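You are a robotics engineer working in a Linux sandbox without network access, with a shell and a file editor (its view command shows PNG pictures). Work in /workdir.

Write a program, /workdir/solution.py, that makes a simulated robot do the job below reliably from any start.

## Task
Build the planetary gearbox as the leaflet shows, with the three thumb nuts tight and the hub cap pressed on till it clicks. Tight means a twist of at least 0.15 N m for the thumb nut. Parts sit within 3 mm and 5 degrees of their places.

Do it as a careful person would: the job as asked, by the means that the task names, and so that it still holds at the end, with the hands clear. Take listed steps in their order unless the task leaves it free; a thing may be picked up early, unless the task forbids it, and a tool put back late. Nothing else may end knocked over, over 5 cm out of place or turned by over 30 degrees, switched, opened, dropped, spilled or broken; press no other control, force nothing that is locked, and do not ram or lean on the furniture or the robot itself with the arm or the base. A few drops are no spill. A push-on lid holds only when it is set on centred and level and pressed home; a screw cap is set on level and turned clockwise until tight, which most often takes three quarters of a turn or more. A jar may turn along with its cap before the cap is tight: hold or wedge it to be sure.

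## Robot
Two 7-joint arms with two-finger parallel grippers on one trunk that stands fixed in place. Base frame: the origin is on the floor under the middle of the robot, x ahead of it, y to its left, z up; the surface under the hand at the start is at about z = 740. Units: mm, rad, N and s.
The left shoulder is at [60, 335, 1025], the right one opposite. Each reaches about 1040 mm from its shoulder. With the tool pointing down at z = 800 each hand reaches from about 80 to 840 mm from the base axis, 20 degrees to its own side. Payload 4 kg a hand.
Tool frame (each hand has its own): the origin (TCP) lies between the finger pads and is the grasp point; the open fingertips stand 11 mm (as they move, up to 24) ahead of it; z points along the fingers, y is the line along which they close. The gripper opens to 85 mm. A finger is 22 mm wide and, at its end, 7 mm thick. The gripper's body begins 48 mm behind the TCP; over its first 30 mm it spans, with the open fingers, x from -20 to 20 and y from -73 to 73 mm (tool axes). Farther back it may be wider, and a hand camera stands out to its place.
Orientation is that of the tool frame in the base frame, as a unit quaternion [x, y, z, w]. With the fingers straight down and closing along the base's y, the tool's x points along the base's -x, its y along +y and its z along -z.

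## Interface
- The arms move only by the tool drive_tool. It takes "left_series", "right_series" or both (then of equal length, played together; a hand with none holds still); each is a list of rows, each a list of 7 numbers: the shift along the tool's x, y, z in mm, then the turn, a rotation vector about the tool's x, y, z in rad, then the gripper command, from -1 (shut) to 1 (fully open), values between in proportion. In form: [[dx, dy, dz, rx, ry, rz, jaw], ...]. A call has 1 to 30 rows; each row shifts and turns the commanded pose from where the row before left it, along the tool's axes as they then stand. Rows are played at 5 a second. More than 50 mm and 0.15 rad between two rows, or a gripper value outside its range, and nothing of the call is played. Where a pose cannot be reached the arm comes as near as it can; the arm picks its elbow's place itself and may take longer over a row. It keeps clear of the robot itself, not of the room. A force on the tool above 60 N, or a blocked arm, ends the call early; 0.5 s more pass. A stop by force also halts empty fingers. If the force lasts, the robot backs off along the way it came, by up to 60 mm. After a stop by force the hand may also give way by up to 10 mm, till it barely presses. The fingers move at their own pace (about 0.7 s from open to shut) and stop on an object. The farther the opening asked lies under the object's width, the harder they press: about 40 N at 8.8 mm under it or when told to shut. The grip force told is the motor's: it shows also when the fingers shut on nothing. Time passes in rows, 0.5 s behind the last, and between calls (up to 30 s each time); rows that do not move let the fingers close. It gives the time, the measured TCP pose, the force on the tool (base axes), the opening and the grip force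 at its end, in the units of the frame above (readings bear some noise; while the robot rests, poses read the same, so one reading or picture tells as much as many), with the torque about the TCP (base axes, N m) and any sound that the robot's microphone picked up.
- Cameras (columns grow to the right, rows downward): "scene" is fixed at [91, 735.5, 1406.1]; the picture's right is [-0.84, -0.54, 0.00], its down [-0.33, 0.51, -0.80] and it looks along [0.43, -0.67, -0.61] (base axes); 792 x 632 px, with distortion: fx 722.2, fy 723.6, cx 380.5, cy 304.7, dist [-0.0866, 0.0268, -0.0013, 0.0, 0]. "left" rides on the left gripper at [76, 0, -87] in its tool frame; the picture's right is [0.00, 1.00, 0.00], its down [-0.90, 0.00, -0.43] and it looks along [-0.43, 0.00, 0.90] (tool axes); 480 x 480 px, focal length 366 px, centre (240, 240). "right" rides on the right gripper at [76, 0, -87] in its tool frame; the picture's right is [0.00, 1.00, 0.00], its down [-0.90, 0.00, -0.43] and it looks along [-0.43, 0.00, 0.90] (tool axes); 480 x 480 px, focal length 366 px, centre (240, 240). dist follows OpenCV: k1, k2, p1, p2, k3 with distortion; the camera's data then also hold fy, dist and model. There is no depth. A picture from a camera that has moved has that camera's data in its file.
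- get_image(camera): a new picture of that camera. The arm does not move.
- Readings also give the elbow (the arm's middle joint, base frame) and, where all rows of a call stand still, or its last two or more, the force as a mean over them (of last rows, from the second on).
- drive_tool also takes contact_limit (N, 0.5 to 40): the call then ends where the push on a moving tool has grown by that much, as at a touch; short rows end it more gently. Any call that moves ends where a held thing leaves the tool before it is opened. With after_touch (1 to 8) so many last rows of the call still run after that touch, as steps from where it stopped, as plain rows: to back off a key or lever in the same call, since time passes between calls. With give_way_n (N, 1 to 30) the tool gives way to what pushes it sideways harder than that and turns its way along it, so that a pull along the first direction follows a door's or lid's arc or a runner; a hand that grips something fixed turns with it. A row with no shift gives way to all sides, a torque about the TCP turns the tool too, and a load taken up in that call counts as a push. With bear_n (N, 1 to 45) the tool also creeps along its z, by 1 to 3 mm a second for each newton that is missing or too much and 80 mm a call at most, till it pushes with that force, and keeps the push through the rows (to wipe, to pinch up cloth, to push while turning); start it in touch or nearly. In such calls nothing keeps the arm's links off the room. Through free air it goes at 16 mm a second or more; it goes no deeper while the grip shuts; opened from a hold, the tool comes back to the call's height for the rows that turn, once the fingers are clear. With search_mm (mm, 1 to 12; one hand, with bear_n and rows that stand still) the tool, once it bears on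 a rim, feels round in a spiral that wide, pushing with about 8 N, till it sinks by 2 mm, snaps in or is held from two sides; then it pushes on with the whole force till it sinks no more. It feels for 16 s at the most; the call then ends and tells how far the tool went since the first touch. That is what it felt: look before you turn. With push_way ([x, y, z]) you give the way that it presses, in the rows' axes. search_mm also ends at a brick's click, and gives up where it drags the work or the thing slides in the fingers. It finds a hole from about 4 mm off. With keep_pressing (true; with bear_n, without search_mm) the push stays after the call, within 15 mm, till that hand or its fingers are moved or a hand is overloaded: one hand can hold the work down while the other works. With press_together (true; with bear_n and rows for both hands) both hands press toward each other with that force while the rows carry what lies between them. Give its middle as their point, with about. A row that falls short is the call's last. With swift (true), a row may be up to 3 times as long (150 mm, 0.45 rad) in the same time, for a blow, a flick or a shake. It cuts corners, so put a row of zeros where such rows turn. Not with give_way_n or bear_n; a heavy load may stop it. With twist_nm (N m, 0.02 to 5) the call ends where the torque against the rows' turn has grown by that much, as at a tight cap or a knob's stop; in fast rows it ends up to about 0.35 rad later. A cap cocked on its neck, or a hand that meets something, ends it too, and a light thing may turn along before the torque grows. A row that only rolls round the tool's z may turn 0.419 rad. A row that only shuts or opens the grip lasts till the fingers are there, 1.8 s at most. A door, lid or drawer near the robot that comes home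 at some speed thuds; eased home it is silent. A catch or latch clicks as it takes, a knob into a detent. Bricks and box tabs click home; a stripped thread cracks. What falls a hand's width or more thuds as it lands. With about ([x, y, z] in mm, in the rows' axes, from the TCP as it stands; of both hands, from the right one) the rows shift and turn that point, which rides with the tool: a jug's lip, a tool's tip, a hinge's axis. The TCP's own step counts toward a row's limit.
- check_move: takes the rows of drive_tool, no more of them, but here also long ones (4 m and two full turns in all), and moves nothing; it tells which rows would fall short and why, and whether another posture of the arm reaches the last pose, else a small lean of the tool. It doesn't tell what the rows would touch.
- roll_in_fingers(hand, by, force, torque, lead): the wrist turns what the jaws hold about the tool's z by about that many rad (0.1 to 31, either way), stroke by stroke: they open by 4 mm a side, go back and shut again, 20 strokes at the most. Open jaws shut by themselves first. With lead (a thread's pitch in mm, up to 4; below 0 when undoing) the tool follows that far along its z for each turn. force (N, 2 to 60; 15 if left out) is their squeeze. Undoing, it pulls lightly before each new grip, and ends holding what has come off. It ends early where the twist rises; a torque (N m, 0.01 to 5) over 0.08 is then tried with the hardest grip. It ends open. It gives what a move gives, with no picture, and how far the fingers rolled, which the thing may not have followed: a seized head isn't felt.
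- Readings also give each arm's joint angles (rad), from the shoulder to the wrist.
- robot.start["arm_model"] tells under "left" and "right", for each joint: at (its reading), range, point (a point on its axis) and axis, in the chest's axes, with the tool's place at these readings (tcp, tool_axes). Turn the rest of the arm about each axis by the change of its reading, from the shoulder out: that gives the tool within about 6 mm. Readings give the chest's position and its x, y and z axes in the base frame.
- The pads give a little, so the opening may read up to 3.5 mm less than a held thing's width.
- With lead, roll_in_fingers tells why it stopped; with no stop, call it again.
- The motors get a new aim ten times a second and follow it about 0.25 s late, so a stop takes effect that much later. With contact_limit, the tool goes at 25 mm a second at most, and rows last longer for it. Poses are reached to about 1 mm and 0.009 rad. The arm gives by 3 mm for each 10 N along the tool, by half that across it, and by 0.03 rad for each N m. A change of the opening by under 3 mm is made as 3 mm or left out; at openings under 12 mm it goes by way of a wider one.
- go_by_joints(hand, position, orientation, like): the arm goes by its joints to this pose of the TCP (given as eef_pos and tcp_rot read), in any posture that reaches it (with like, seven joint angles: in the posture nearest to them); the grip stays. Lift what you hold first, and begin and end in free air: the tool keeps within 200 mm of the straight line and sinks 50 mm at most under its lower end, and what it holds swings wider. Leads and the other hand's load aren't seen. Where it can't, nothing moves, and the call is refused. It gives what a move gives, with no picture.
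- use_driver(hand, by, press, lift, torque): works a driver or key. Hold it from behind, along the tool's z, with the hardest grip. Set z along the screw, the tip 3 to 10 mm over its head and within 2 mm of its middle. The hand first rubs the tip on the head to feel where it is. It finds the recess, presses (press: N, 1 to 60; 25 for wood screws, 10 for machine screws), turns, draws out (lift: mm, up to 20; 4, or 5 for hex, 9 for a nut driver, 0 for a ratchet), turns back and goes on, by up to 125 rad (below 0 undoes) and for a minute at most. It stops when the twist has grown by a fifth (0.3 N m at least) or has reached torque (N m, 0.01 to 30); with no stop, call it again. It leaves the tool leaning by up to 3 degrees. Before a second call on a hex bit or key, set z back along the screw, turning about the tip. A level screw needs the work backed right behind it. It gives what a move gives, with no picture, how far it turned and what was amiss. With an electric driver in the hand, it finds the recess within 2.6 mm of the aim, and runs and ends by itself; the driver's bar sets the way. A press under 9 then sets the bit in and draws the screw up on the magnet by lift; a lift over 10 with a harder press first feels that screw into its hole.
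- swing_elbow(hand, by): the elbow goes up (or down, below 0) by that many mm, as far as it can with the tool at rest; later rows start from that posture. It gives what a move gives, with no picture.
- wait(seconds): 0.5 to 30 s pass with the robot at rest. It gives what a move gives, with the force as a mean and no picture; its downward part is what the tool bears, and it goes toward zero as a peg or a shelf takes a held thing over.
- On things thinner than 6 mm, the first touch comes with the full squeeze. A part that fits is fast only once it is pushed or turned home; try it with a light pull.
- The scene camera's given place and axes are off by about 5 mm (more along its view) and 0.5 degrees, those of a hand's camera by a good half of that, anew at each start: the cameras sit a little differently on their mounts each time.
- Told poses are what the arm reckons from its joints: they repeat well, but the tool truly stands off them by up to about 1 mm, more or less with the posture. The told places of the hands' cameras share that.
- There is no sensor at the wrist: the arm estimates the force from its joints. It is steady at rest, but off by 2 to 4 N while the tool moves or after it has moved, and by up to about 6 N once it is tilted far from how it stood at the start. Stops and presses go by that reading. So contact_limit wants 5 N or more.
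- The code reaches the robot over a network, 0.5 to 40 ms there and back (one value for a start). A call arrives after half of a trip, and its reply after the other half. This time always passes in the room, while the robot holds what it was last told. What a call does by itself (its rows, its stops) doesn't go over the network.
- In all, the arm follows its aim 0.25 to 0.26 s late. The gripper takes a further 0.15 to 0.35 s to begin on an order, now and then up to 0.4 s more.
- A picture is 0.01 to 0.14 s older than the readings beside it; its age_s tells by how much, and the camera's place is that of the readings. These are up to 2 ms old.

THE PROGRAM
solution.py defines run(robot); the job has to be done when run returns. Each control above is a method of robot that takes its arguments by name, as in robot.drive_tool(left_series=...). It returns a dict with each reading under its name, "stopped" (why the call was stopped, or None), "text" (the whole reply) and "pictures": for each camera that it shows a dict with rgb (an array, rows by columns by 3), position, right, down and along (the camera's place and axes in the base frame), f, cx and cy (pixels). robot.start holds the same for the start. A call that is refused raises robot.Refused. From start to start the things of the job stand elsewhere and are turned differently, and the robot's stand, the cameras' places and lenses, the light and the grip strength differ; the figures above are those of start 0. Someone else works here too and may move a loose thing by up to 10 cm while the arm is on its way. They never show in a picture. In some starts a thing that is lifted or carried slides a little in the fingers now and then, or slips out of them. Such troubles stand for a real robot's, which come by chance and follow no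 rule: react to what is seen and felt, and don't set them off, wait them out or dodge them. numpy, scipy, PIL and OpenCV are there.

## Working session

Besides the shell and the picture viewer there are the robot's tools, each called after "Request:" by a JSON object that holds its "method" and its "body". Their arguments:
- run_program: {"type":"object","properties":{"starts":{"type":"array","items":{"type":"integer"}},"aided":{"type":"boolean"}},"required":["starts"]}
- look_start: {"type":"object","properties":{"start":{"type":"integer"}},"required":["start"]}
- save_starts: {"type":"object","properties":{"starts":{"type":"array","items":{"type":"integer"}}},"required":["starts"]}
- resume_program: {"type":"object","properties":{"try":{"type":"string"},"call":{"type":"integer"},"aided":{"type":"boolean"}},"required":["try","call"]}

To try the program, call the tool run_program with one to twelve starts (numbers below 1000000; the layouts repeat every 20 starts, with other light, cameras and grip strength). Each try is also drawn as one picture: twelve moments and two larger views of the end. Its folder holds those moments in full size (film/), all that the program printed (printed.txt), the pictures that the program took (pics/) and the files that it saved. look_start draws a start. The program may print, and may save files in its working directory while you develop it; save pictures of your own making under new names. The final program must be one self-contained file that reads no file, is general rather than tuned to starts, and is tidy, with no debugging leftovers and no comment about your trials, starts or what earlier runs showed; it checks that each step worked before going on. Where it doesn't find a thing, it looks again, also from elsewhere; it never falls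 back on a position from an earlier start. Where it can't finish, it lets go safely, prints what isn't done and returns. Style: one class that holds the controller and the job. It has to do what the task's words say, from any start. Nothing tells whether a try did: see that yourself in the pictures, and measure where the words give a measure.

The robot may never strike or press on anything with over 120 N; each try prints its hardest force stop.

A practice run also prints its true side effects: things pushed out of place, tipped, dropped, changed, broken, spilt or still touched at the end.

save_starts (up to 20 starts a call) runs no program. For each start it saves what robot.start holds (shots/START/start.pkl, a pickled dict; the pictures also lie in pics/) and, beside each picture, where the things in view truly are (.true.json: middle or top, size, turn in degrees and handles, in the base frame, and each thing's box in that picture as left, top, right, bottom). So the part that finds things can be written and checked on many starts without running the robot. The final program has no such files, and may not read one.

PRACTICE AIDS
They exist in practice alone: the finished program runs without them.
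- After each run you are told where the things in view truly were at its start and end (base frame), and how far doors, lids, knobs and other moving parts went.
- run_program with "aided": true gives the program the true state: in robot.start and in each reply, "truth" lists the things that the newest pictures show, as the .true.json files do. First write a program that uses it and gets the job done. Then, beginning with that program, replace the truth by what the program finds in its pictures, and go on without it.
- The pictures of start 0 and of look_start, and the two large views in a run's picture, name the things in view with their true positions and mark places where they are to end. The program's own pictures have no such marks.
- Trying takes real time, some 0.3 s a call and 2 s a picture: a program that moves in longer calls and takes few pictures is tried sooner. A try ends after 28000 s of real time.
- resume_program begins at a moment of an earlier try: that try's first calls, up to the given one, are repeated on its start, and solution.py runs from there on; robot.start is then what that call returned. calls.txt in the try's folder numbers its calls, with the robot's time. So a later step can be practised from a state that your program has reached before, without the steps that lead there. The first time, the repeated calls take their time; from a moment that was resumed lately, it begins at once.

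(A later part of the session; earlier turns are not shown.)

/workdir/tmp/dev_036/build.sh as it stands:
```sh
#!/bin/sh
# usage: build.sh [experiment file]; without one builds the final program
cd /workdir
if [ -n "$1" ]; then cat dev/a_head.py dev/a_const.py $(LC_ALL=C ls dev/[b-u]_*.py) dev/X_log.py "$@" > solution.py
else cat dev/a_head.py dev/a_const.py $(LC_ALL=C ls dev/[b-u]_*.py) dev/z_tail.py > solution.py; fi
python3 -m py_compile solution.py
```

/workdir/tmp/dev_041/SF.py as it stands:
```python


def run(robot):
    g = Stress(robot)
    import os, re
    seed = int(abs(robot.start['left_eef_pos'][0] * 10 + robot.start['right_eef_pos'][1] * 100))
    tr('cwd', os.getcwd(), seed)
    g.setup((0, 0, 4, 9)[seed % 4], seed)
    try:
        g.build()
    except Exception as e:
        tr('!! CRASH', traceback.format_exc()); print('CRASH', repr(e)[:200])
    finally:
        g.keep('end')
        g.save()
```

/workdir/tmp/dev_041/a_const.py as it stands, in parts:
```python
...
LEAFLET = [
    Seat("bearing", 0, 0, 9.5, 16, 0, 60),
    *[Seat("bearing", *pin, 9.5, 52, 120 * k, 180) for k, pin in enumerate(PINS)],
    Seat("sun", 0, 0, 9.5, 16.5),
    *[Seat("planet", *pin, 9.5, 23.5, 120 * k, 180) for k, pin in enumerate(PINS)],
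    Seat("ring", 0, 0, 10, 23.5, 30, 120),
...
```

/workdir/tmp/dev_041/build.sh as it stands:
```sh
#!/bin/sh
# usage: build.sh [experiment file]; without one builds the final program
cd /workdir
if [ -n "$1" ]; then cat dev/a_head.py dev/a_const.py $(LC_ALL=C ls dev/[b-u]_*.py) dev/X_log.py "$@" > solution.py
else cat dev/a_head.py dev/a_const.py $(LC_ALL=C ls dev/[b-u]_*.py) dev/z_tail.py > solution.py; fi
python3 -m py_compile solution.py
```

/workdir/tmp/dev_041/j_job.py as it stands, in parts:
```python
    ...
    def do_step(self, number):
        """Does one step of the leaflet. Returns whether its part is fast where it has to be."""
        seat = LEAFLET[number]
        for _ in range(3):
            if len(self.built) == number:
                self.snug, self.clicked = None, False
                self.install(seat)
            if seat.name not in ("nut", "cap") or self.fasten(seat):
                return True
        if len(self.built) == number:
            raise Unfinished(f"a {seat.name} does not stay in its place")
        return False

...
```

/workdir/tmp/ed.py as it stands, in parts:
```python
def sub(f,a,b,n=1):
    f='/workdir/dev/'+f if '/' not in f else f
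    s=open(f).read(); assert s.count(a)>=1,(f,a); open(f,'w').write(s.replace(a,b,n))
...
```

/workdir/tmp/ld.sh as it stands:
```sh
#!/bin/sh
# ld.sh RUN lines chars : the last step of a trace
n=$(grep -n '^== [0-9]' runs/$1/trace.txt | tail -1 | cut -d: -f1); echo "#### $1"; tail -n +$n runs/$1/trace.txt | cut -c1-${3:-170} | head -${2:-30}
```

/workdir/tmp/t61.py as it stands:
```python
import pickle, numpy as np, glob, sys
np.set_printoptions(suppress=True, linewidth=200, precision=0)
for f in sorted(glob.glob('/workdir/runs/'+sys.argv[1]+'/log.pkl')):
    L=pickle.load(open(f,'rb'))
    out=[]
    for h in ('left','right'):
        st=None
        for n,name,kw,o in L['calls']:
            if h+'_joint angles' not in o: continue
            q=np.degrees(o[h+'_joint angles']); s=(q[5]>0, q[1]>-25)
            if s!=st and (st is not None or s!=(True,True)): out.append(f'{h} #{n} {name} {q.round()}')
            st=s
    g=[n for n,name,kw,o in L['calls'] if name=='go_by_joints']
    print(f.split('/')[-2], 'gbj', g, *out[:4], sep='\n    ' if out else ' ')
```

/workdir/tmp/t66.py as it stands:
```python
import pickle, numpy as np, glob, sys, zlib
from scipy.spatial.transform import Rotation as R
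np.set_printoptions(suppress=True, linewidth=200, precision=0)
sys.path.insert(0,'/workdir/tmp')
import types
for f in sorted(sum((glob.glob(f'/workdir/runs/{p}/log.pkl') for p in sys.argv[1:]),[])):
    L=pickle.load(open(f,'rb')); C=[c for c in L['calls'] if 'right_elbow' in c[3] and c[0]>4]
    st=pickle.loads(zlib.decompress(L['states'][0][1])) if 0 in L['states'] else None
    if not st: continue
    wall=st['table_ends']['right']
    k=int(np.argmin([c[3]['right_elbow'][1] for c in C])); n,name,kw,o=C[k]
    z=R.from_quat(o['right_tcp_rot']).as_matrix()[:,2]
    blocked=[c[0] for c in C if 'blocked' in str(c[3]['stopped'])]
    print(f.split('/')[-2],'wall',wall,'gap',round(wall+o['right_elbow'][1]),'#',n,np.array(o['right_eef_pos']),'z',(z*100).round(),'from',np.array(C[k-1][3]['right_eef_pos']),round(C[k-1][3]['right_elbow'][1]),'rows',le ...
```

Request:
{"method": "run_program", "body": {"starts": [82,86,87,92]}}

```text
start 82: the program ran to its end; ended at 1436 s after 1021 calls; force stops 0; side effects: none; picture: runs/042_start82/film.png
truly, at the start (base frame, mm): gearbox plate middle [570.0, -104.0, 766.0], turned -93.0 degrees; ball bearing middle [405.0, 240.0, 758.0], turned -90.0 degrees; ball bearing middle [405.0, 180.0, 758.0], turned -90.0 degrees; ball bearing middle [405.0, 120.0, 758.0], turned -90.0 degrees; ball bearing middle [405.0, 60.0, 758.0], turned -90.0 degrees; planet gear middle [584.0, 231.0, 756.0], turned -68.0 degrees; gear spacer middle [624.0, 308.0, 749.0], turned -154.0 degrees; planet gear middle [475.0, 150.0, 756.0], turned -79.0 degrees; gear spacer middle [539.0, 109.0, 758.0], turned -115.0 degrees; planet gear middle [419.0, -52.0, 747.0], turned 137.0 degrees; gear spacer middle [572.0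, 47.0, 758.0], turned -118.0 degrees; sun gear middle [532.0, 309.0, 752.0], turned 89.0 degrees; ring gear middle [529.0, -295.0, 756.0], turned 164.0 degrees; spider plate middle [599.0, -457.0, 758.0], turned -70.0 degrees; hand wheel middle [445.0, -543.0, 763.0], turned -170.0 degrees; thumb nut middle [371.0, -264.0, 756.0], turned -59.0 degrees
truly, at the end (base frame, mm): gearbox plate middle [566.0, -103.0, 766.0], turned -96.0 degrees; planet gear middle [551.0, -70.0, 757.0], turned -101.0 degrees; planet gear middle [544.0, -132.0, 757.0], turned -105.0 degrees; gear spacer middle [601.0, -107.0, 766.0], turned 147.0 degrees; planet gear middle [601.0, -107.0, 757.0], turned 47.0 degrees; sun gear middle [567.0, -103.0, 762.0], turned 75.0 degrees; ring gear middle [565.0, -103.0, 757.0], turned 166.0 degrees; spider plate middle [575.0, -104.0, 779.0], turned -96.0 degrees; hand wheel middle [567.0, -103.0, 787.0], turned -168.0 degrees; thumb nut middle [545.0, -132.0, 790.0], turned -21.0 degrees; thumb nut middle [602.0, -107.0, 790.0], turned 98.0 degrees; thumb nut middle [551.0, -70.0, 790.0], turned 14.0 degrees; hub cap middle [567.0, -103.0, 814.0], turned 171.0 degrees; parts board middle [509.0, 150.0, 750.0], turned -90.0 degrees; parts board middle [510.0, -380.0, 756.0], turned -90.0 degrees; leaflet middle [829.0, -194.0, 873.0], turned -83.0 degrees
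The gearbox is built.

start 86: the program ran to its end; ended at 1507 s after 1087 calls; force stops 0; side effects: none; picture: runs/042_start86/film.png
truly, at the start (base frame, mm): gearbox plate middle [522.0, -5.0, 766.0], turned -80.0 degrees; ball bearing middle [333.0, 344.0, 758.0], turned -92.0 degrees; ball bearing middle [331.0, 284.0, 758.0], turned -92.0 degrees; ball bearing middle [329.0, 224.0, 758.0], turned -92.0 degrees; ball bearing middle [327.0, 164.0, 758.0], turned -92.0 degrees; planet gear middle [547.0, 375.0, 756.0], turned 11.0 degrees; gear spacer middle [580.0, 293.0, 758.0], turned 11.0 degrees; planet gear middle [392.0, 259.0, 756.0], turned -163.0 degrees; gear spacer middle [447.0, 224.0, 758.0], turned 117.0 degrees; planet gear middle [380.0, -47.0, 747.0], turned 45.0 degrees; gear spacer middle [477.0, 121.0, 758.0], turned -6.0 degrees; sun gear middle [441.0, 344.0, 761.0], turned 112.0 degrees; ring gear middle [530.0, -202.0, 756.0], turned 152.0 degrees; spider plate middle [549.0, -357.0, 758.0], turned -70.0 degrees; hand wheel middle [331.0, -449.0, 763.0], turned 140.0 degrees; thumb nut middle [350.0, -180.0, 756.0], turned -90.0 degrees
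truly, at the end (base frame, mm): gearbox plate middle [519.0, -9.0, 766.0], turned -84.0 degrees; planet gear middle [555.0, -5.0, 757.0], turned -57.0 degrees; planet gear middle [504.0, -42.0, 757.0], turned -177.0 degrees; planet gear middle [498.0, 21.0, 757.0], turned -176.0 degrees; gear spacer middle [555.0, -5.0, 766.0], turned -87.0 degrees; sun gear middle [519.0, -9.0, 762.0], turned 54.0 degrees; ring gear middle [519.0, -9.0, 757.0], turned -110.0 degrees; spider plate middle [528.0, -8.0, 779.0], turned -84.0 degrees; hand wheel middle [519.0, -10.0, 788.0], turned 174.0 degrees; thumb nut middle [504.0, -42.0, 790.0], turned 4.0 degrees; thumb nut middle [555.0, -5.0, 790.0], turned -148.0 degrees; thumb nut middle [497.0, 20.0, 797.0], turned 177.0 degrees; hub cap middle [519.0, -10.0, 814.0], turned -109.0 degrees; parts board middle [434.0, 250.0, 750.0], turned -92.0 degrees; parts board middle [460.0, -280.0, 756.0], turned -90.0 degrees; leaflet middle [811.0, -55.0, 873.0], turned -82.0 degrees
Not done: a nut is not known to be fast

start 87: the program ran to its end; ended at 1511 s after 1109 calls; force stops 0; side effects: none; picture: runs/042_start87/film.png
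truly, at the start (base frame, mm): gearbox plate middle [486.0, 85.0, 766.0], turned -92.0 degrees; ball bearing middle [305.0, 440.0, 758.0], turned -90.0 degrees; ball bearing middle [305.0, 380.0, 758.0], turned -90.0 degrees; ball bearing middle [305.0, 320.0, 758.0], turned -90.0 degrees; ball bearing middle [305.0, 260.0, 758.0], turned -90.0 degrees; planet gear middle [278.0, 515.0, 747.0], turned 60.0 degrees; gear spacer middle [466.0, 508.0, 749.0], turned -134.0 degrees; planet gear middle [463.0, 224.0, 756.0], turned -1.0 degrees; gear spacer middle [271.0, 342.0, 758.0], turned -148.0 degrees; planet gear middle [328.0, 168.0, 747.0], turned 136.0 degrees; gear spacer middle [479.0, 351.0, 758.0], turned 93.0 degrees; sun gear middle [549.0, 507.0, 752.0], turned 34.0 degrees; ring gear middle [463.0, -90.0, 756.0], turned 83.0 degrees; spider plate middle [502.0, -256.0, 758.0], turned -71.0 degrees; hand wheel middle [391.0, -220.0, 772.0], turned 22.0 degrees; thumb nut middle [326.0, -86.0, 756.0], turned -50.0 degrees
truly, at the end (base frame, mm): gearbox plate middle [485.0, 86.0, 766.0], turned -96.0 degrees; planet gear middle [470.0, 119.0, 757.0], turned 40.0 degrees; gear spacer middle [471.0, 119.0, 766.0], turned -93.0 degrees; planet gear middle [464.0, 57.0, 757.0], turned -51.0 degrees; gear spacer middle [464.0, 57.0, 766.0], turned 117.0 degrees; planet gear middle [521.0, 83.0, 757.0], turned -140.0 degrees; gear spacer middle [521.0, 83.0, 766.0], turned 116.0 degrees; sun gear middle [485.0, 86.0, 762.0], turned 25.0 degrees; ring gear middle [485.0, 87.0, 757.0], turned 134.0 degrees; spider plate middle [494.0, 86.0, 779.0], turned -96.0 degrees; hand wheel middle [485.0, 87.0, 787.0], turned 27.0 degrees; thumb nut middle [464.0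, 57.0, 790.0], turned 16.0 degrees; thumb nut middle [470.0, 119.0, 790.0], turned -133.0 degrees; thumb nut middle [521.0, 83.0, 790.0], turned 121.0 degrees; hub cap middle [485.0, 87.0, 815.0], turned 52.0 degrees; parts board middle [410.0, 350.0, 750.0], turned -90.0 degrees
The gearbox is built.

start 92: the program ran to its end; ended at 1283 s after 959 calls; force stops 0; side effects: none; picture: runs/042_start92/film.png
truly, at the start (base frame, mm): gearbox plate middle [528.0, -10.0, 766.0], turned -80.0 degrees; ball bearing middle [344.0, 325.0, 758.0], turned -87.0 degrees; ball bearing middle [346.0, 266.0, 758.0], turned -87.0 degrees; ball bearing middle [349.0, 206.0, 758.0], turned -87.0 degrees; ball bearing middle [352.0, 146.0, 758.0], turned -87.0 degrees; planet gear middle [420.0, 334.0, 756.0], turned 173.0 degrees; gear spacer middle [589.0, 263.0, 758.0], turned -119.0 degrees; planet gear middle [418.0, 239.0, 756.0], turned -76.0 degrees; gear spacer middle [482.0, 185.0, 758.0], turned 45.0 degrees; planet gear middle [421.0, 138.0, 756.0], turned -28.0 degrees; gear spacer middle [494.0, 131.0, 758.0], turned 85.0 degrees; sun gear middle [498.0, 272.0, 761.0], turned -80.0 degrees; ring gear middle [503.0, -183.0, 756.0], turned -88.0 degrees; spider plate middle [565.0, -343.0, 758.0], turned -73.0 degrees; hand wheel middle [404.0, -364.0, 772.0], turned -165.0 degrees; thumb nut middle [404.0, -166.0, 756.0], turned -77.0 degrees
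truly, at the end (base frame, mm): gearbox plate middle [524.0, -10.0, 766.0], turned -82.0 degrees; planet gear middle [559.0, -5.0, 757.0], turned 93.0 degrees; gear spacer middle [559.0, -5.0, 766.0], turned 155.0 degrees; planet gear middle [502.0, 18.0, 757.0], turned -25.0 degrees; gear spacer middle [510.0, -44.0, 766.0], turned -8.0 degrees; planet gear middle [510.0, -43.0, 757.0], turned -26.0 degrees; gear spacer middle [502.0, 18.0, 766.0], turned 120.0 degrees; sun gear middle [524.0, -10.0, 762.0], turned -65.0 degrees; ring gear middle [524.0, -10.0, 757.0], turned -139.0 degrees; spider plate middle [533.0, -9.0, 779.0], turned -82.0 degrees; hand wheel middle [524.0, -10.0, 787.0], turned -130.0 degrees; thumb nut middle [559.0, -5.0, 790.0], turned -47.0 degrees; thumb nut middle [502.0, 19.0, 790.0], turned -108.0 degrees; thumb nut middle [510.0, -43.0, 790.0], turned -1.0 degrees; hub cap middle [524.0, -10.0, 814.0], turned -149.0 degrees; parts board middle [480.0, -262.0, 756.0], turned -93.0 degrees
The gearbox is built.
```

```bash
cd /workdir; for r in runs/042*; do echo "## $r"; grep -E "UPSET|find_plate|!!|False|#[0-9]+ t|^== f" $r/trace.txt | cut -c1-140; done
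```

```text
## runs/042_start82
  find_plate v2 [ 571.99 -102.86  740.  ] r[ -0.   -0.  -92.2]
  pick v57 False w 33.7 grip 0.0
  UPSET insert [  6.03 -69.71   0.  ] true [ 571.33 -103.77  740.21] r[  0.1  -0.  -92.5]
  plate v63 [0. 0. 0.] [ 0. -0.  0.] False
!! the plate is not where it was
  plate v64 [0. 0. 0.] [ 0. -0.  0.] False
  find_plate v67 [ 570.41 -103.96  740.  ] r[ -0.   -0.  -92.4]
  UPSET insert [-3.95 20.36  0.  ] true [ 570.18 -104.43  739.74] r[  0.   -0.  -92.5]
  plate v115 [0. 0. 0.] [ 0. -0. -0.] False
!! the plate is not where it was
  plate v116 [0. 0. 0.] [ 0. -0. -0.] False
  find_plate v119 [ 570.59 -104.13  740.  ] r[ -0.   -0.  -92.3]
  UPSET install [ 9.77 66.71  0.  ] true [ 570.46 -104.35  739.9 ] r[  0.   -0.1 -92.5]
  plate v128 [0. 0. 0.] [ 0.  0. -0.] False
  find_plate v131 [ 570.55 -103.83  740.  ] r[ -0.   -0.  -92.4]
  UPSET insert [ 8.75 28.56  0.  ] true [ 569.98 -103.72  739.92] r[ -0.   -0.  -92.3]
  plate v146 [0. 0. 0.] [-0. -0.  0.] False
!! the plate is not where it was
  plate v147 [0. 0. 0.] [-0. -0.  0.] False
  find_plate v150 [ 570.04 -103.66  740.  ] r[ -0.   -0.  -92.4]
  UPSET insert [  6.11 -30.63   0.  ] true [ 570.76 -103.94  739.94] r[  0.1  -0.  -92.4]
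  plate v172 [0. 0. 0.] [ 0. -0.  0.] False
!! the plate is not where it was
  plate v173 [0. 0. 0.] [ 0. -0.  0.] False
  find_plate v176 [ 570.67 -104.16  740.  ] r[ -0.   -0.  -92.4]
  UPSET fasten [ -2.01 -76.53   0.  ] true [ 569.76 -103.35  739.93] r[  0.1   0.  -93.1]
== f13 call 602 t833 real 1234
  plate v185 [0. 0. 0.] [ 0. -0. -0.] False
!! the plate is not where it was
  plate v186 [0. 0. 0.] [ 0. -0. -0.] False
  find_plate v189 [ 569.64 -103.32  740.  ] r[ -0.  -0. -93.]
== f13 call 620 t862 real 1267
== f14 call 740 t1039 real 1741
== f15 call 859 t1211 real 2169
== f17 call 1005 t1416 real 2682
!! The gearbox is built.
## runs/042_start86
  find_plate v2 [522.89  -3.29 740.  ] r[  0.    0.  -80.2]
  UPSET install [-2.39 60.83  0.  ] true [521.87  -5.34 740.07] r[  0.1   0.1 -80.3]
  plate v43 [0. 0. 0.] [ 0. -0.  0.] False
  find_plate v46 [522.06  -5.23 740.  ] r[  0.    0.  -80.3]
  UPSET insert [16.81 20.24  0.  ] true [521.93  -5.2  739.84] r[  0.   -0.  -80.2]
  plate v52 [0. 0. 0.] [ 0. -0.  0.] False
!! the plate is not where it was
  plate v53 [0. 0. 0.] [ 0. -0.  0.] False
  find_plate v56 [521.9   -5.29 740.  ] r[  0.    0.  -80.3]
  UPSET insert [ 3.31 85.68  0.  ] true [521.85  -5.06 739.8 ] r[  0.1   0.  -80.3]
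  plate v62 [0. 0. 0.] [-0. -0.  0.] False
!! the plate is not where it was
  plate v63 [0. 0. 0.] [-0. -0.  0.] False
  find_plate v66 [521.78  -5.14 740.  ] r[  0.    0.  -80.2]
  pick v71 False w 35.7 grip 0.0
  UPSET install [ 0.65 31.79  0.  ] true [522.03  -5.12 740.08] r[  0.1   0.  -80.2]
  plate v89 [0. 0. 0.] [ 0.  0. -0.] False
  find_plate v92 [521.95  -5.06 740.  ] r[  0.    0.  -80.2]
  UPSET insert [ 47.15 -32.58   0.  ] true [521.82  -5.44 740.07] r[  0.1  -0.1 -80.2]
  plate v107 [0. 0. 0.] [-0. -0. -0.] False
!! the plate is not where it was
  plate v108 [0. 0. 0.] [-0. -0. -0.] False
  find_plate v111 [522.24  -4.8  740.  ] r[  0.    0.  -80.2]
  UPSET insert [ 25.87 -71.46   0.  ] true [521.89  -5.7  740.25] r[  0.1   0.  -80.3]
  plate v132 [0. 0. 0.] [0. 0. 0.] False
!! the plate is not where it was
  plate v133 [0. 0. 0.] [0. 0. 0.] False
  find_plate v136 [522.24  -5.05 740.  ] r[  0.    0.  -80.3]
  UPSET insert [ 18.13 -46.75   0.  ] true [521.84  -4.96 740.01] r[  0.1   0.  -80.3]
  plate v142 [0. 0. 0.] [ 0.  0. -0.] False
!! the plate is not where it was
  plate v143 [0. 0. 0.] [ 0.  0. -0.] False
  find_plate v146 [522.18  -5.14 740.  ] r[  0.    0.  -80.3]
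== f13 call 637 t877 real 1277
  UPSET fasten [ 17.52 -68.78   0.  ] true [521.29  -5.93 739.83] r[  0.1   0.  -82.1]
== f14 call 766 t1067 real 1758
  plate v220 [0. 0. 0.] [ 0. -0. -0.] False
!! the plate is not where it was
  plate v221 [0. 0. 0.] [ 0. -0. -0.] False
  find_plate v224 [521.62  -6.89 740.  ] r[  0.    0.  -82.3]
  UPSET fasten [32.1  55.73  0.  ] true [521.33  -6.86 739.95] r[  0.    0.  -82.3]
== f14 call 782 t1088 real 1788
  plate v226 [0. 0. 0.] [-0. -0. -0.] False
!! the plate is not where it was
  plate v227 [0. 0. 0.] [-0. -0. -0.] False
  find_plate v230 [521.57  -6.73 740.  ] r[  0.    0.  -82.3]
  UPSET fasten [-3.25 44.03  0.  ] true [521.07  -6.88 739.5 ] r[  0.    0.  -82.3]
== f14 call 802 t1116 real 1824
  plate v232 [0. 0. 0.] [-0. -0.  0.] False
!! the plate is not where it was
  plate v233 [0. 0. 0.] [-0. -0.  0.] False
  find_plate v236 [521.7   -6.59 740.  ] r[  0.    0.  -82.3]
  UPSET install [ -9.11 -24.39   0.  ] true [521.18  -7.02 739.87] r[  0.    0.  -82.3]
  plate v238 [0. 0. 0.] [0. 0. 0.] False
  find_plate v241 [521.37  -6.35 740.  ] r[  0.    0.  -82.3]
== f15 call 863 t1202 real 1962
  UPSET insert [ 38.33 -58.77   0.  ] true [518.33  -8.79 740.01] r[  0.1   0.1 -83.6]
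  plate v283 [0. 0. 0.] [0. 0. 0.] False
!! the plate is not where it was
  plate v284 [0. 0. 0.] [0. 0. 0.] False
  find_plate v287 [518.69  -9.21 740.  ] r[  0.    0.  -83.9]
== f17 call 1068 t1485 real 2607
!! Not done: a nut is not known to be fast
## runs/042_start87
  find_plate v2 [486.    79.99 740.  ] r[ -0.   -0.  -91.6]
  UPSET install [  4.18 -15.07   0.  ] true [485.57  84.62 740.22] r[ -0.1   0.  -91.6]
  plate v107 [0. 0. 0.] [-0.  0. -0.] False
  find_plate v110 [485.58  84.66 740.  ] r[ -0.   -0.  -91.6]
    #457 t609 drive_tool {} pos[466.7 351.3 838.5] F[ 0.2 -2.2 -2.1] w1.9 stop=stopped in row 8 (left hand): the held thing left the tool; t
!! the spacer is not in the fingers
  UPSET fasten [ 13.44 -80.37   0.  ] true [485.19  84.85 739.95] r[ -0.  -0. -92.]
== f13 call 604 t798 real 1147
  plate v170 [0. 0. 0.] [0. 0. 0.] False
!! the plate is not where it was
  plate v171 [0. 0. 0.] [0. 0. 0.] False
  find_plate v174 [484.88  84.74 740.  ] r[ -0.  -0. -92.]
== f13 call 621 t822 real 1183
== f14 call 739 t998 real 1621
== f15 call 858 t1166 real 2028
    #963 t1318 drive_tool {} pos[448.8 -29.9 869. ] F[ 1.8 -1.3  0.9] w38.4 stop=stopped in row 9 (right hand): the held thing left the tool
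!! the wheel is not in the fingers
  UPSET insert [-9.81  3.83  0.  ] true [485.    86.45 739.94] r[  0.   -0.  -95.6]
  plate v247 [0. 0. 0.] [-0.  0.  0.] False
!! the plate is not where it was
  plate v248 [0. 0. 0.] [-0.  0.  0.] False
  find_plate v251 [485.04  86.34 740.  ] r[ -0.   -0.  -95.6]
  pick v269 False w 35.7 grip 0.0
== f17 call 1092 t1492 real 2779
!! The gearbox is built.
## runs/042_start92
  find_plate v2 [529.23 -11.95 740.  ] r[  0.    0.  -80.3]
  UPSET insert [-27.11 -48.4    0.  ] true [528.09  -9.45 740.03] r[ -0.   -0.  -80.4]
  plate v80 [0. 0. 0.] [-0. -0.  0.] False
!! the plate is not where it was
  plate v81 [0. 0. 0.] [-0. -0.  0.] False
  find_plate v84 [528.41  -9.45 740.  ] r[  0.    0.  -80.4]
  UPSET install [-17.79 -30.31   0.  ] true [528.07  -9.26 740.1 ] r[  0.   -0.1 -80.4]
  plate v110 [0. 0. 0.] [-0. -0.  0.] False
  find_plate v113 [528.19  -9.49 740.  ] r[  0.    0.  -80.4]
== f13 call 467 t596 real 878
  UPSET insert [ -6.07 -11.15   0.  ] true [524.    -7.99 740.21] r[  0.2  -0.  -80.6]
  plate v168 [0. 0. 0.] [ 0. -0. -0.] False
!! the plate is not where it was
  plate v169 [0. 0. 0.] [ 0. -0. -0.] False
  find_plate v172 [524.87  -8.83 740.  ] r[  0.    0.  -80.8]
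== f14 call 634 t834 real 1375
  UPSET install [  3.62 -88.88   0.  ] true [524.66  -8.03 740.02] r[  0.3   0.1 -82.1]
  plate v196 [0. 0. 0.] [ 0. -0.  0.] False
  find_plate v199 [524.84  -7.86 740.  ] r[  0.    0.  -82.1]
== f15 call 758 t1018 real 1827
== f17 call 940 t1262 real 2379
!! The gearbox is built.
```

```bash
cd /workdir; PYTHONPATH=tmp python3 - <<'E'
from ed import *
sub('dev/j_job.py', '''        seat = LEAFLET[number]
        for _ in range(3):''', '''        seat = LEAFLET[number]
        for _ in range(5):''')
E
sh dev/build.sh dev/S.py dev/SF.py
```

```text
(no output)
```

Request:
{"method": "run_program", "body": {"starts": [81,83,88,93,97,65,67,75]}}

```text
start 81: the program ran to its end; ended at 601 s after 467 calls; force stops 0; side effects: none; picture: runs/043_start81/film.png
truly, at the start (base frame, mm): gearbox plate middle [607.0, 94.0, 766.0], turned -86.0 degrees; ball bearing middle [455.0, 440.0, 758.0], turned -90.0 degrees; ball bearing middle [455.0, 380.0, 758.0], turned -90.0 degrees; ball bearing middle [455.0, 320.0, 758.0], turned -90.0 degrees; ball bearing middle [455.0, 260.0, 758.0], turned -90.0 degrees; planet gear middle [509.0, 420.0, 756.0], turned 163.0 degrees; gear spacer middle [550.0, 482.0, 758.0], turned 54.0 degrees; planet gear middle [571.0, 298.0, 756.0], turned 117.0 degrees; gear spacer middle [600.0, 237.0, 758.0], turned 12.0 degrees; planet gear middle [516.0, 226.0, 756.0], turned -170.0 degrees; gear spacer middle [621.0, 305.0, 758.0], turned 151.0 degrees; sun gear middle [667.0, 368.0, 761.0], turned 21.0 degrees; ring gear middle [605.0, -93.0, 756.0], turned -177.0 degrees; spider plate middle [649.0, -257.0, 758.0], turned -70.0 degrees; hand wheel middle [494.0, -334.0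, 761.0], turned -163.0 degrees; thumb nut middle [501.0, -79.0, 756.0], turned 28.0 degrees
truly, at the end (base frame, mm): gearbox plate middle [607.0, 94.0, 766.0], turned -86.0 degrees; ball bearing middle [592.0, 61.0, 753.0], turned -130.0 degrees; planet gear middle [507.0, 420.0, 756.0], turned 163.0 degrees; gear spacer middle [548.0, 482.0, 758.0], turned 54.0 degrees; planet gear middle [644.0, 96.0, 757.0], turned 136.0 degrees; gear spacer middle [598.0, 237.0, 758.0], turned 12.0 degrees; planet gear middle [588.0, 123.0, 757.0], turned -138.0 degrees; gear spacer middle [619.0, 305.0, 758.0], turned 150.0 degrees; sun gear middle [607.0, 93.0, 762.0], turned 10.0 degrees; ring gear middle [605.0, -93.0, 756.0], turned -177.0 degrees; spider plate middle [649.0, -257.0, 758.0], turned -70.0 degrees; hand wheel middle [494.0, -334.0, 761.0], turned -163.0 degrees; thumb nut middle [501.0, -79.0, 756.0], turned 28.0 degrees; thumb nut middle [405.0, -71.0, 749.0], turned -67.0 degrees; thumb nut middle [405.0, -139.0, 749.0], turned -166.0 degrees; hub cap middle [414.0, -332.0, 748.0], turned 155.0 degrees
no planet was found
Not done: a planet is not fitted; a ring is not fitted; a sp

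start 83: the program ran to its end; ended at 1840 s after 1304 calls; force stops 0; side effects: none; picture: runs/043_start83/film.png
truly, at the start (base frame, mm): gearbox plate middle [647.0, -23.0, 766.0], turned -83.0 degrees; ball bearing middle [436.0, 334.0, 758.0], turned -91.0 degrees; ball bearing middle [434.0, 274.0, 758.0], turned -91.0 degrees; ball bearing middle [433.0, 214.0, 758.0], turned -91.0 degrees; ball bearing middle [432.0, 154.0, 758.0], turned -91.0 degrees; planet gear middle [491.0, 336.0, 756.0], turned 75.0 degrees; gear spacer middle [687.0, 389.0, 747.0], turned 169.0 degrees; planet gear middle [529.0, 251.0, 756.0], turned 165.0 degrees; gear spacer middle [474.0, 237.0, 758.0], turned -6.0 degrees; planet gear middle [474.0, -7.0, 747.0], turned 18.0 degrees; gear spacer middle [608.0, 157.0, 758.0], turned -70.0 degrees; sun gear middle [611.0, 301.0, 761.0], turned 17.0 degrees; ring gear middle [575.0, -219.0, 756.0], turned -86.0 degrees; spider plate middle [663.0, -351.0, 758.0], turned -70.0 degrees; hand wheel middle [539.0, -359.0, 772.0], turned -90.0 degrees; thumb nut middle [439.0, -144.0, 756.0], turned 5.0 degrees
truly, at the end (base frame, mm): gearbox plate middle [646.0, -25.0, 766.0], turned -83.0 degrees; ball bearing middle [632.0, -57.0, 753.0], turned -121.0 degrees; planet gear middle [681.0, -20.0, 757.0], turned -170.0 degrees; gear spacer middle [624.0, 4.0, 766.0], turned -86.0 degrees; planet gear middle [632.0, -57.0, 757.0], turned 131.0 degrees; gear spacer middle [682.0, -20.0, 766.0], turned -77.0 degrees; planet gear middle [624.0, 4.0, 757.0], turned -18.0 degrees; gear spacer middle [632.0, -57.0, 766.0], turned 142.0 degrees; sun gear middle [646.0, -24.0, 762.0], turned 18.0 degrees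; ring gear middle [646.0, -25.0, 757.0], turned -147.0 degrees; spider plate middle [655.0, -23.0, 779.0], turned -83.0 degrees; hand wheel middle [646.0, -24.0, 787.0], turned -96.0 degrees; thumb nut middle [624.0, 4.0, 790.0], turned 92.0 degrees; thumb nut middle [632.0, -58.0, 790.0], turned -109.0 degrees; thumb nut middle [681.0, -20.0, 790.0], turned -32.0 degrees; hub cap middle [646.0, -24.0, 814.0], turned -35.0 degrees
The gearbox is built.

start 88: the program ran to its end; ended at 2259 s after 1605 calls; force stops 0; side effects: none; picture: runs/043_start88/film.png
truly, at the start (base frame, mm): gearbox plate middle [531.0, 33.0, 766.0], turned -108.0 degrees; ball bearing middle [355.0, 390.0, 758.0], turned -90.0 degrees; ball bearing middle [355.0, 330.0, 758.0], turned -90.0 degrees; ball bearing middle [355.0, 270.0, 758.0], turned -90.0 degrees; ball bearing middle [355.0, 210.0, 758.0], turned -90.0 degrees; planet gear middle [415.0, 453.0, 752.0], turned 91.0 degrees; gear spacer middle [327.0, 453.0, 749.0], turned 152.0 degrees; planet gear middle [425.0, 300.0, 756.0], turned -79.0 degrees; gear spacer middle [292.0, 301.0, 747.0], turned -90.0 degrees; planet gear middle [377.0, 68.0, 747.0], turned 108.0 degrees; gear spacer middle [499.0, 259.0, 758.0], turned 139.0 degrees; sun gear middle [598.0, 438.0, 759.0], turned -38.0 degrees; ring gear middle [530.0, -154.0, 756.0], turned -6.0 degrees; spider plate middle [549.0, -307.0, 758.0], turned -70.0 degrees; hand wheel middle [425.0, -397.0, 763.0], turned 94.0 degrees; thumb nut middle [305.0, -184.0, 749.0], turned -107.0 degrees
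truly, at the end (base frame, mm): gearbox plate middle [526.0, 31.0, 766.0], turned -112.0 degrees; planet gear middle [521.0, 67.0, 757.0], turned 92.0 degrees; planet gear middle [497.0, 9.0, 757.0], turned -118.0 degrees; gear spacer middle [497.0, 9.0, 766.0], turned 134.0 degrees; planet gear middle [559.0, 17.0, 757.0], turned -176.0 degrees; gear spacer middle [521.0, 67.0, 766.0], turned 154.0 degrees; sun gear middle [526.0, 31.0, 762.0], turned -63.0 degrees; ring gear middle [525.0, 31.0, 757.0], turned -89.0 degrees; spider plate middle [534.0, 28.0, 779.0], turned -112.0 degrees; hand wheel middle [526.0, 31.0, 787.0], turned 112.0 degrees; thumb nut middle [497.0, 9.0, 790.0], turned 70.0 degrees; thumb nut middle [559.0, 18.0, 790.0], turned -18.0 degrees; thumb nut middle [521.0, 67.0, 790.0], turned 5.0 degrees; hub cap middle [526.0, 31.0, 814.0], turned 12.0 degrees; parts board middle [459.0, 300.0, 750.0], turned -90.0 degrees; parts board middle [460.0, -230.0, 756.0], turned -90.0 degrees
The gearbox is built.

start 93: the program ran to its end; ended at 2115 s after 1543 calls; force stops 0; side effects: none; picture: runs/043_start93/film.png
truly, at the start (base frame, mm): gearbox plate middle [435.0, 45.0, 766.0], turned -83.0 degrees; ball bearing middle [305.0, 390.0, 758.0], turned -90.0 degrees; ball bearing middle [305.0, 330.0, 758.0], turned -90.0 degrees; ball bearing middle [305.0, 270.0, 758.0], turned -90.0 degrees; ball bearing middle [305.0, 210.0, 758.0], turned -90.0 degrees; planet gear middle [332.0, 447.0, 753.0], turned -144.0 degrees; gear spacer middle [355.0, 338.0, 758.0], turned -14.0 degrees; planet gear middle [259.0, 290.0, 754.0], turned 179.0 degrees; gear spacer middle [478.0, 180.0, 758.0], turned -5.0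 degrees; planet gear middle [375.0, 220.0, 756.0], turned -68.0 degrees; gear spacer middle [338.0, 275.0, 758.0], turned 177.0 degrees; sun gear middle [537.0, 421.0, 761.0], turned 0.0 degrees; ring gear middle [421.0, -148.0, 756.0], turned -85.0 degrees; spider plate middle [511.0, -279.0, 758.0], turned -69.0 degrees; hand wheel middle [392.0, -260.0, 772.0], turned 9.0 degrees; thumb nut middle [256.0, -129.0, 747.0], turned -136.0 degrees
truly, at the end (base frame, mm): gearbox plate middle [431.0, 45.0, 766.0], turned -85.0 degrees; planet gear middle [416.0, 12.0, 757.0], turned 177.0 degrees; gear spacer middle [416.0, 13.0, 766.0], turned -54.0 degrees; planet gear middle [467.0, 49.0, 757.0], turned -92.0 degrees; gear spacer middle [466.0, 48.0, 766.0], turned -122.0 degrees; planet gear middle [410.0, 74.0, 757.0], turned -30.0 degrees; gear spacer middle [410.0, 74.0, 766.0], turned 122.0 degrees; sun gear middle [431.0, 46.0, 762.0], turned -2.0 degrees; ring gear middle [430.0, 45.0, 757.0], turned -142.0 degrees; spider plate middle [440.0, 46.0, 779.0], turned -85.0 degrees; hand wheel middle [431.0, 46.0, 787.0], turned 53.0 degrees; thumb nut middle [467.0, 48.0, 790.0], turned -76.0 degrees; thumb nut middle [415.0, 12.0, 790.0], turned -153.0 degrees; thumb nut middle [410.0, 75.0, 790.0], turned 14.0 degrees; hub cap middle [431.0, 46.0, 814.0], turned 16.0 degrees; parts board middle [422.0, -203.0, 756.0], turned -89.0 degrees
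The gearbox is built.

start 97: the program ran to its end; ended at 1760 s after 1289 calls; force stops 0; side effects: none; picture: runs/043_start97/film.png
truly, at the start (base frame, mm): gearbox plate middle [480.0, -104.0, 766.0], turned -9.0 degrees; ball bearing middle [355.0, 240.0, 758.0], turned -90.0 degrees; ball bearing middle [355.0, 180.0, 758.0], turned -90.0 degrees; ball bearing middle [355.0, 120.0, 758.0], turned -90.0 degrees; ball bearing middle [355.0, 60.0, 758.0], turned -90.0 degrees; planet gear middle [582.0, 276.0, 756.0], turned 121.0 degrees; gear spacer middle [423.0, 295.0, 749.0], turned 96.0 degrees; planet gear middle [508.0, 43.0, 756.0], turned 95.0 degrees; gear spacer middle [353.0, 19.0, 758.0], turned 137.0 degrees; planet gear middle [430.0, 34.0, 756.0], turned -27.0 degrees; gear spacer middle [608.0, 3.0, 747.0], turned 13.0 degrees; sun gear middle [574.0, 163.0, 761.0], turned 29.0 degrees; ring gear middle [510.0, -295.0, 756.0], turned -108.0 degrees; spider plate middle [549.0, -457.0, 758.0], turned -70.0 degrees; thumb nut middle [363.0, -268.0, 756.0], turned -52.0 degrees; thumb nut middle [350.0, -340.0, 756.0], turned -90.0 degrees
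truly, at the end (base frame, mm): gearbox plate middle [477.0, -106.0, 766.0], turned -13.0 degrees; planet gear middle [503.0, -131.0, 757.0], turned 171.0 degrees; gear spacer middle [443.0, -116.0, 766.0], turned 27.0 degrees; planet gear middle [486.0, -71.0, 757.0], turned 83.0 degrees; planet gear middle [443.0, -116.0, 757.0], turned -98.0 degrees; sun gear middle [478.0, -106.0, 762.0], turned 25.0 degrees; ring gear middle [477.0, -106.0, 757.0], turned -97.0 degrees; spider plate middle [484.0, -112.0, 779.0], turned -133.0 degrees; hand wheel middle [478.0, -106.0, 787.0], turned 85.0 degrees; thumb nut middle [486.0, -71.0, 790.0], turned 45.0 degrees; thumb nut middle [443.0, -116.0, 790.0], turned 27.0 degrees; thumb nut middle [503.0, -131.0, 790.0], turned 114.0 degrees; hub cap middle [478.0, -106.0, 814.0], turned 175.0 degrees; parts board middle [460.0, -380.0, 756.0], turned -90.0 degrees; parts board middle [460.0, 151.0, 750.0], turned -90.0 degrees; leaflet middle [804.0, -169.0, 873.0], turned -76.0 degrees
The gearbox is built.

start 65: the program ran to its end; ended at 1847 s after 1385 calls; force stops 0; side effects: none; picture: runs/043_start65/film.png
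truly, at the start (base frame, mm): gearbox plate middle [561.0, -62.0, 766.0], turned 89.0 degrees; ball bearing middle [355.0, 290.0, 758.0], turned -90.0 degrees; ball bearing middle [355.0, 230.0, 758.0], turned -90.0 degrees; ball bearing middle [355.0, 170.0, 758.0], turned -90.0 degrees; ball bearing middle [355.0, 110.0, 758.0], turned -90.0 degrees; planet gear middle [446.0, 216.0, 756.0], turned 159.0 degrees; gear spacer middle [519.0, 265.0, 758.0], turned 77.0 degrees; planet gear middle [524.0, 71.0, 756.0], turned -168.0 degrees; gear spacer middle [495.0, 210.0, 758.0], turned -90.0 degrees; planet gear middle [395.0, -69.0, 747.0], turned 41.0 degrees; gear spacer middle [587.0, 68.0, 758.0], turned -156.0 degrees; sun gear middle [555.0, 317.0, 761.0], turned 95.0 degrees; ring gear middle [465.0, -234.0, 756.0], turned -6.0 degrees; spider plate middle [549.0, -407.0, 758.0], turned -70.0 degrees; hand wheel middle [343.0, -473.0, 763.0], turned 98.0 degrees; thumb nut middle [306.0, -196.0, 750.0], turned 171.0 degrees
truly, at the end (base frame, mm): gearbox plate middle [555.0, -63.0, 766.0], turned 87.0 degrees; ball bearing middle [574.0, -33.0, 753.0], turned -127.0 degrees; planet gear middle [574.0, -33.0, 757.0], turned 72.0 degrees; planet gear middle [519.0, -61.0, 757.0], turned -77.0 degrees; gear spacer middle [571.0, -95.0, 766.0], turned -81.0 degrees; planet gear middle [572.0, -95.0, 757.0], turned 74.0 degrees; gear spacer middle [519.0, -62.0, 766.0], turned 112.0 degrees; sun gear middle [555.0, -63.0, 762.0], turned 86.0 degrees; ring gear middle [556.0, -63.0, 757.0], turned -13.0 degrees; spider plate middle [559.0, -72.0, 779.0], turned -153.0 degrees; hand wheel middle [555.0, -63.0, 787.0], turned 140.0 degrees; thumb nut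 middle [574.0, -33.0, 790.0], turned 136.0 degrees; thumb nut middle [519.0, -62.0, 790.0], turned 14.0 degrees; thumb nut middle [571.0, -95.0, 790.0], turned -38.0 degrees; hub cap middle [555.0, -63.0, 814.0], turned -135.0 degrees; parts board middle [458.0, 200.0, 750.0], turned -90.0 degrees
The gearbox is built.

start 67: the program ran to its end; ended at 576 s after 437 calls; force stops 0; side effects: none; picture: runs/043_start67/film.png
truly, at the start (base frame, mm): gearbox plate middle [486.0, 84.0, 766.0], turned -92.0 degrees; ball bearing middle [305.0, 440.0, 758.0], turned -90.0 degrees; ball bearing middle [305.0, 380.0, 758.0], turned -90.0 degrees; ball bearing middle [305.0, 320.0, 758.0], turned -90.0 degrees; ball bearing middle [305.0, 260.0, 758.0], turned -90.0 degrees; planet gear middle [278.0, 515.0, 747.0], turned 60.0 degrees; gear spacer middle [466.0, 508.0, 749.0], turned -134.0 degrees; planet gear middle [463.0, 224.0, 756.0], turned -1.0 degrees; gear spacer middle [271.0, 342.0, 758.0], turned -148.0 degrees; planet gear middle [328.0, 168.0, 747.0], turned 136.0 degrees; gear spacer middle [479.0, 351.0, 758.0], turned 92.0 degrees; sun gear middle [549.0, 507.0, 752.0], turned 34.0 degrees; ring gear middle [463.0, -90.0, 756.0], turned 83.0 degrees; spider plate middle [502.0, -256.0, 758.0], turned -71.0 degrees; hand wheel middle [391.0, -220.0, 772.0], turned 22.0 degrees; thumb nut middle [326.0, -86.0, 756.0], turned -50.0 degrees
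truly, at the end (base frame, mm): gearbox plate middle [486.0, 84.0, 766.0], turned -92.0 degrees; ball bearing middle [469.0, 116.0, 753.0], turned -85.0 degrees; ball bearing middle [522.0, 83.0, 753.0], turned -10.0 degrees; ball bearing middle [467.0, 53.0, 753.0], turned -130.0 degrees; ball bearing middle [486.0, 84.0, 753.0], turned -120.0 degrees; planet gear middle [278.0, 515.0, 747.0], turned 60.0 degrees; gear spacer middle [466.0, 508.0, 749.0], turned -134.0 degrees; planet gear middle [463.0, 224.0, 756.0], turned -1.0 degrees; gear spacer middle [271.0, 342.0, 758.0], turned -148.0 degrees; planet gear middle [328.0, 168.0, 747.0], turned 136.0 degrees; gear spacer middle [479.0, 351.0, 758.0], turned 92.0 degrees; sun gear middle [752.0, -575.0, 760.0], turned -74.0 degrees; ring gear middle [463.0, -90.0, 756.0], turned 83.0 degrees; spider plate middle [502.0, -256.0, 758.0], turned -71.0 degrees; hand wheel middle [391.0, -220.0, 772.0], turned 22.0 degrees; thumb nut middle [326.0, -86.0, 756.0], turned -50.0 degrees
no sun was found
Not done: a sun is not fitted; a planet is not fitted; a pla

start 75: the program ran to its end; ended at 1794 s after 1311 calls; force stops 0; side effects: none; picture: runs/043_start75/film.png
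truly, at the start (base frame, mm): gearbox plate middle [564.0, -9.0, 766.0], turned -94.0 degrees; ball bearing middle [405.0, 340.0, 758.0], turned -90.0 degrees; ball bearing middle [405.0, 280.0, 758.0], turned -90.0 degrees; ball bearing middle [405.0, 220.0, 758.0], turned -90.0 degrees; ball bearing middle [405.0, 160.0, 758.0], turned -90.0 degrees; planet gear middle [593.0, 305.0, 756.0], turned -123.0 degrees; gear spacer middle [659.0, 393.0, 749.0], turned -1.0 degrees; planet gear middle [580.0, 126.0, 756.0], turned -99.0 degrees; gear spacer middle [543.0, 230.0, 758.0], turned -115.0 degrees; planet gear middle [450.0, 131.0, 756.0], turned -176.0 degrees; gear spacer middle [372.0, 198.0, 758.0], turned 116.0 degrees; sun gear middle [603.0, 384.0, 761.0], turned -124.0 degrees; ring gear middle [528.0, -191.0, 756.0], turned -109.0 degrees; spider plate middle [599.0, -357.0, 758.0], turned -70.0 degrees; hand wheel middle [335.0, -414.0, 763.0], turned -74.0 degrees; thumb nut middle [355.0, -151.0, 750.0], turned 71.0 degrees
truly, at the end (base frame, mm): gearbox plate middle [559.0, -8.0, 766.0], turned -96.0 degrees; planet gear middle [544.0, 25.0, 757.0], turned -110.0 degrees; gear spacer middle [538.0, -38.0, 766.0], turned -41.0 degrees; planet gear middle [595.0, -11.0, 757.0], turned -21.0 degrees; gear spacer middle [544.0, 25.0, 766.0], turned -2.0 degrees; planet gear middle [538.0, -37.0, 757.0], turned 98.0 degrees; gear spacer middle [595.0, -12.0, 766.0], turned -124.0 degrees; sun gear middle [560.0, -8.0, 762.0], turned -126.0 degrees; ring gear middle [559.0, -8.0, 757.0], turned -26.0 degrees; spider plate middle [568.0, -9.0, 779.0], turned -95.0 degrees; hand wheel middle [560.0, -8.0, 787.0], turned -66.0 degrees; thumb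 nut middle [538.0, -37.0, 790.0], turned -58.0 degrees; thumb nut middle [595.0, -11.0, 790.0], turned 29.0 degrees; thumb nut middle [544.0, 25.0, 790.0], turned 49.0 degrees; hub cap middle [560.0, -8.0, 814.0], turned 175.0 degrees; parts board middle [510.0, -280.0, 756.0], turned -90.0 degrees
The gearbox is built.
```

```bash
cd /workdir; grep -c DROP runs/043*/trace.txt; python3 tmp/t66.py '043*'; python3 tmp/t61.py '043*'; sh tmp/ld.sh 043_start81 60 | cut -c1-200; sh tmp/ld.sh 043_start67 50 | cut -c1-200; grep -h -E "#[0-9]+ t" runs/043*/trace.txt | grep -v "left the tool" | cut -c1-220
```

```text
runs/043_start65/trace.txt:7
runs/043_start67/trace.txt:3
runs/043_start75/trace.txt:14
runs/043_start81/trace.txt:4
runs/043_start83/trace.txt:11
runs/043_start88/trace.txt:9
runs/043_start93/trace.txt:9
runs/043_start97/trace.txt:10
043_start65 wall 732.0 gap 312 # 1346 [ 423. -459.  852.] z [   0.    0. -100.] from [553. -65. 881.] -189 rows 11 
043_start67 wall 580.0 gap 226 # 413 [ 330. -316. 1066.] z [   0.   -0. -100.] from [ 330. -176. 1066.] -332 rows 5 
043_start75 wall 680.0 gap 291 # 1252 [ 336. -413.  798.] z [   0.   -0. -100.] from [ 337. -413.  834.] -376 rows 7 
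043_start81 wall 582.0 gap 217 # 463 [ 590. -306. 1065.] z [   0.    0. -100.] from [ 590. -166. 1065.] -301 rows 5 
043_start83 wall 680.0 gap 267 # 1244 [ 485. -501.  851.] z [   0.    0. -100.] from [643. -26. 880.] -144 rows 13 
043_start88 wall 634.0 gap 181 # 1442 [ 571. -364.  852.] z [   0.   -1. -100.] from [ 571. -364.  853.] -452 rows 2 
043_start93 wall 632.0 gap 144 # 1421 [ 606. -206.  850.] z [  7.  72. -69.] from [ 595. -191.  850.] -403 rows 3 
043_start97 wall 782.0 gap 326 # 606 [ 572. -513.  850.] z [  -0.    0. -100.] from [494. -94. 930.] -229 rows 11 
043_start65 gbj [2, 4]
043_start67 gbj [2, 4]
043_start75 gbj [2, 4]
043_start81 gbj [2, 4]
043_start83 gbj [2, 4]
043_start88
    gbj
    [2, 4, 539]
    left #512 drive_tool [ 83.  34.  35. 132. -14.  -8.   1.]
    left #539 go_by_joints [ -8.   8.   3. 107.  -1.  65. 101.]
043_start93 gbj [2, 4, 755]
043_start97
    gbj
    [2, 4, 550]
    right #428 drive_tool [ 66.  28.  18. 134. -18.  -9.  13.]
    right #442 drive_tool [ 60.  34.  30. 118. -35.   7.  43.]
#### 043_start81
== 7 call 391 t512 real 1235
planet
  survey left v130 51
  inspect v132 [507. 420. 756.] None
  survey right v136 51
  survey left v140 47
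  inspect v142 [508. 419. 756.] None
  survey right v146 40
  survey left v150 44
  inspect v152 [507. 420. 756.] None
  survey right v156 48
!! no planet was found
!! Not done: a planet is not fitted; a ring is not fitted; a spacer is not fitted; a spacer is not fitted; a spacer is not fitted; a spider is not fitted; a nut is not fi
== end call 467 t601 real 1422
#### 043_start67
== 4 call 352 t476 real 1018
sun
  inspect v105 [546. 503. 756.] [549.38 505.99 740.21] tilt 0 s0.53
  plan left seats cost 0.1/0.0 open 33 turn [0. 0. 4.] in tool [-0.  -0.  39.7] 
  pick v106 True w 19.7 grip 39.9
  DROP sun 12 [487.53 108.13 804.38] [-24.3    0.69  64.19]
!! the sun is not in the fingers
  review v107 ABSENT [-0.48  0.1  11.72] tilt 0.9 s0.12 []
  fallen v108 None 5s
  inspect v109 [485.  96. 749.] None
  survey left v113 53
  survey right v117 53
  survey left v121 53
  survey right v125 55
  survey left v129 57
  survey right v133 55
!! no sun was found
!! Not done: a sun is not fitted; a planet is not fitted; a planet is not fitted; a planet is not fitted; a ring is not fitted; a spacer is not fitted; a spacer is not fi
== end call 437 t576 real 1226
```

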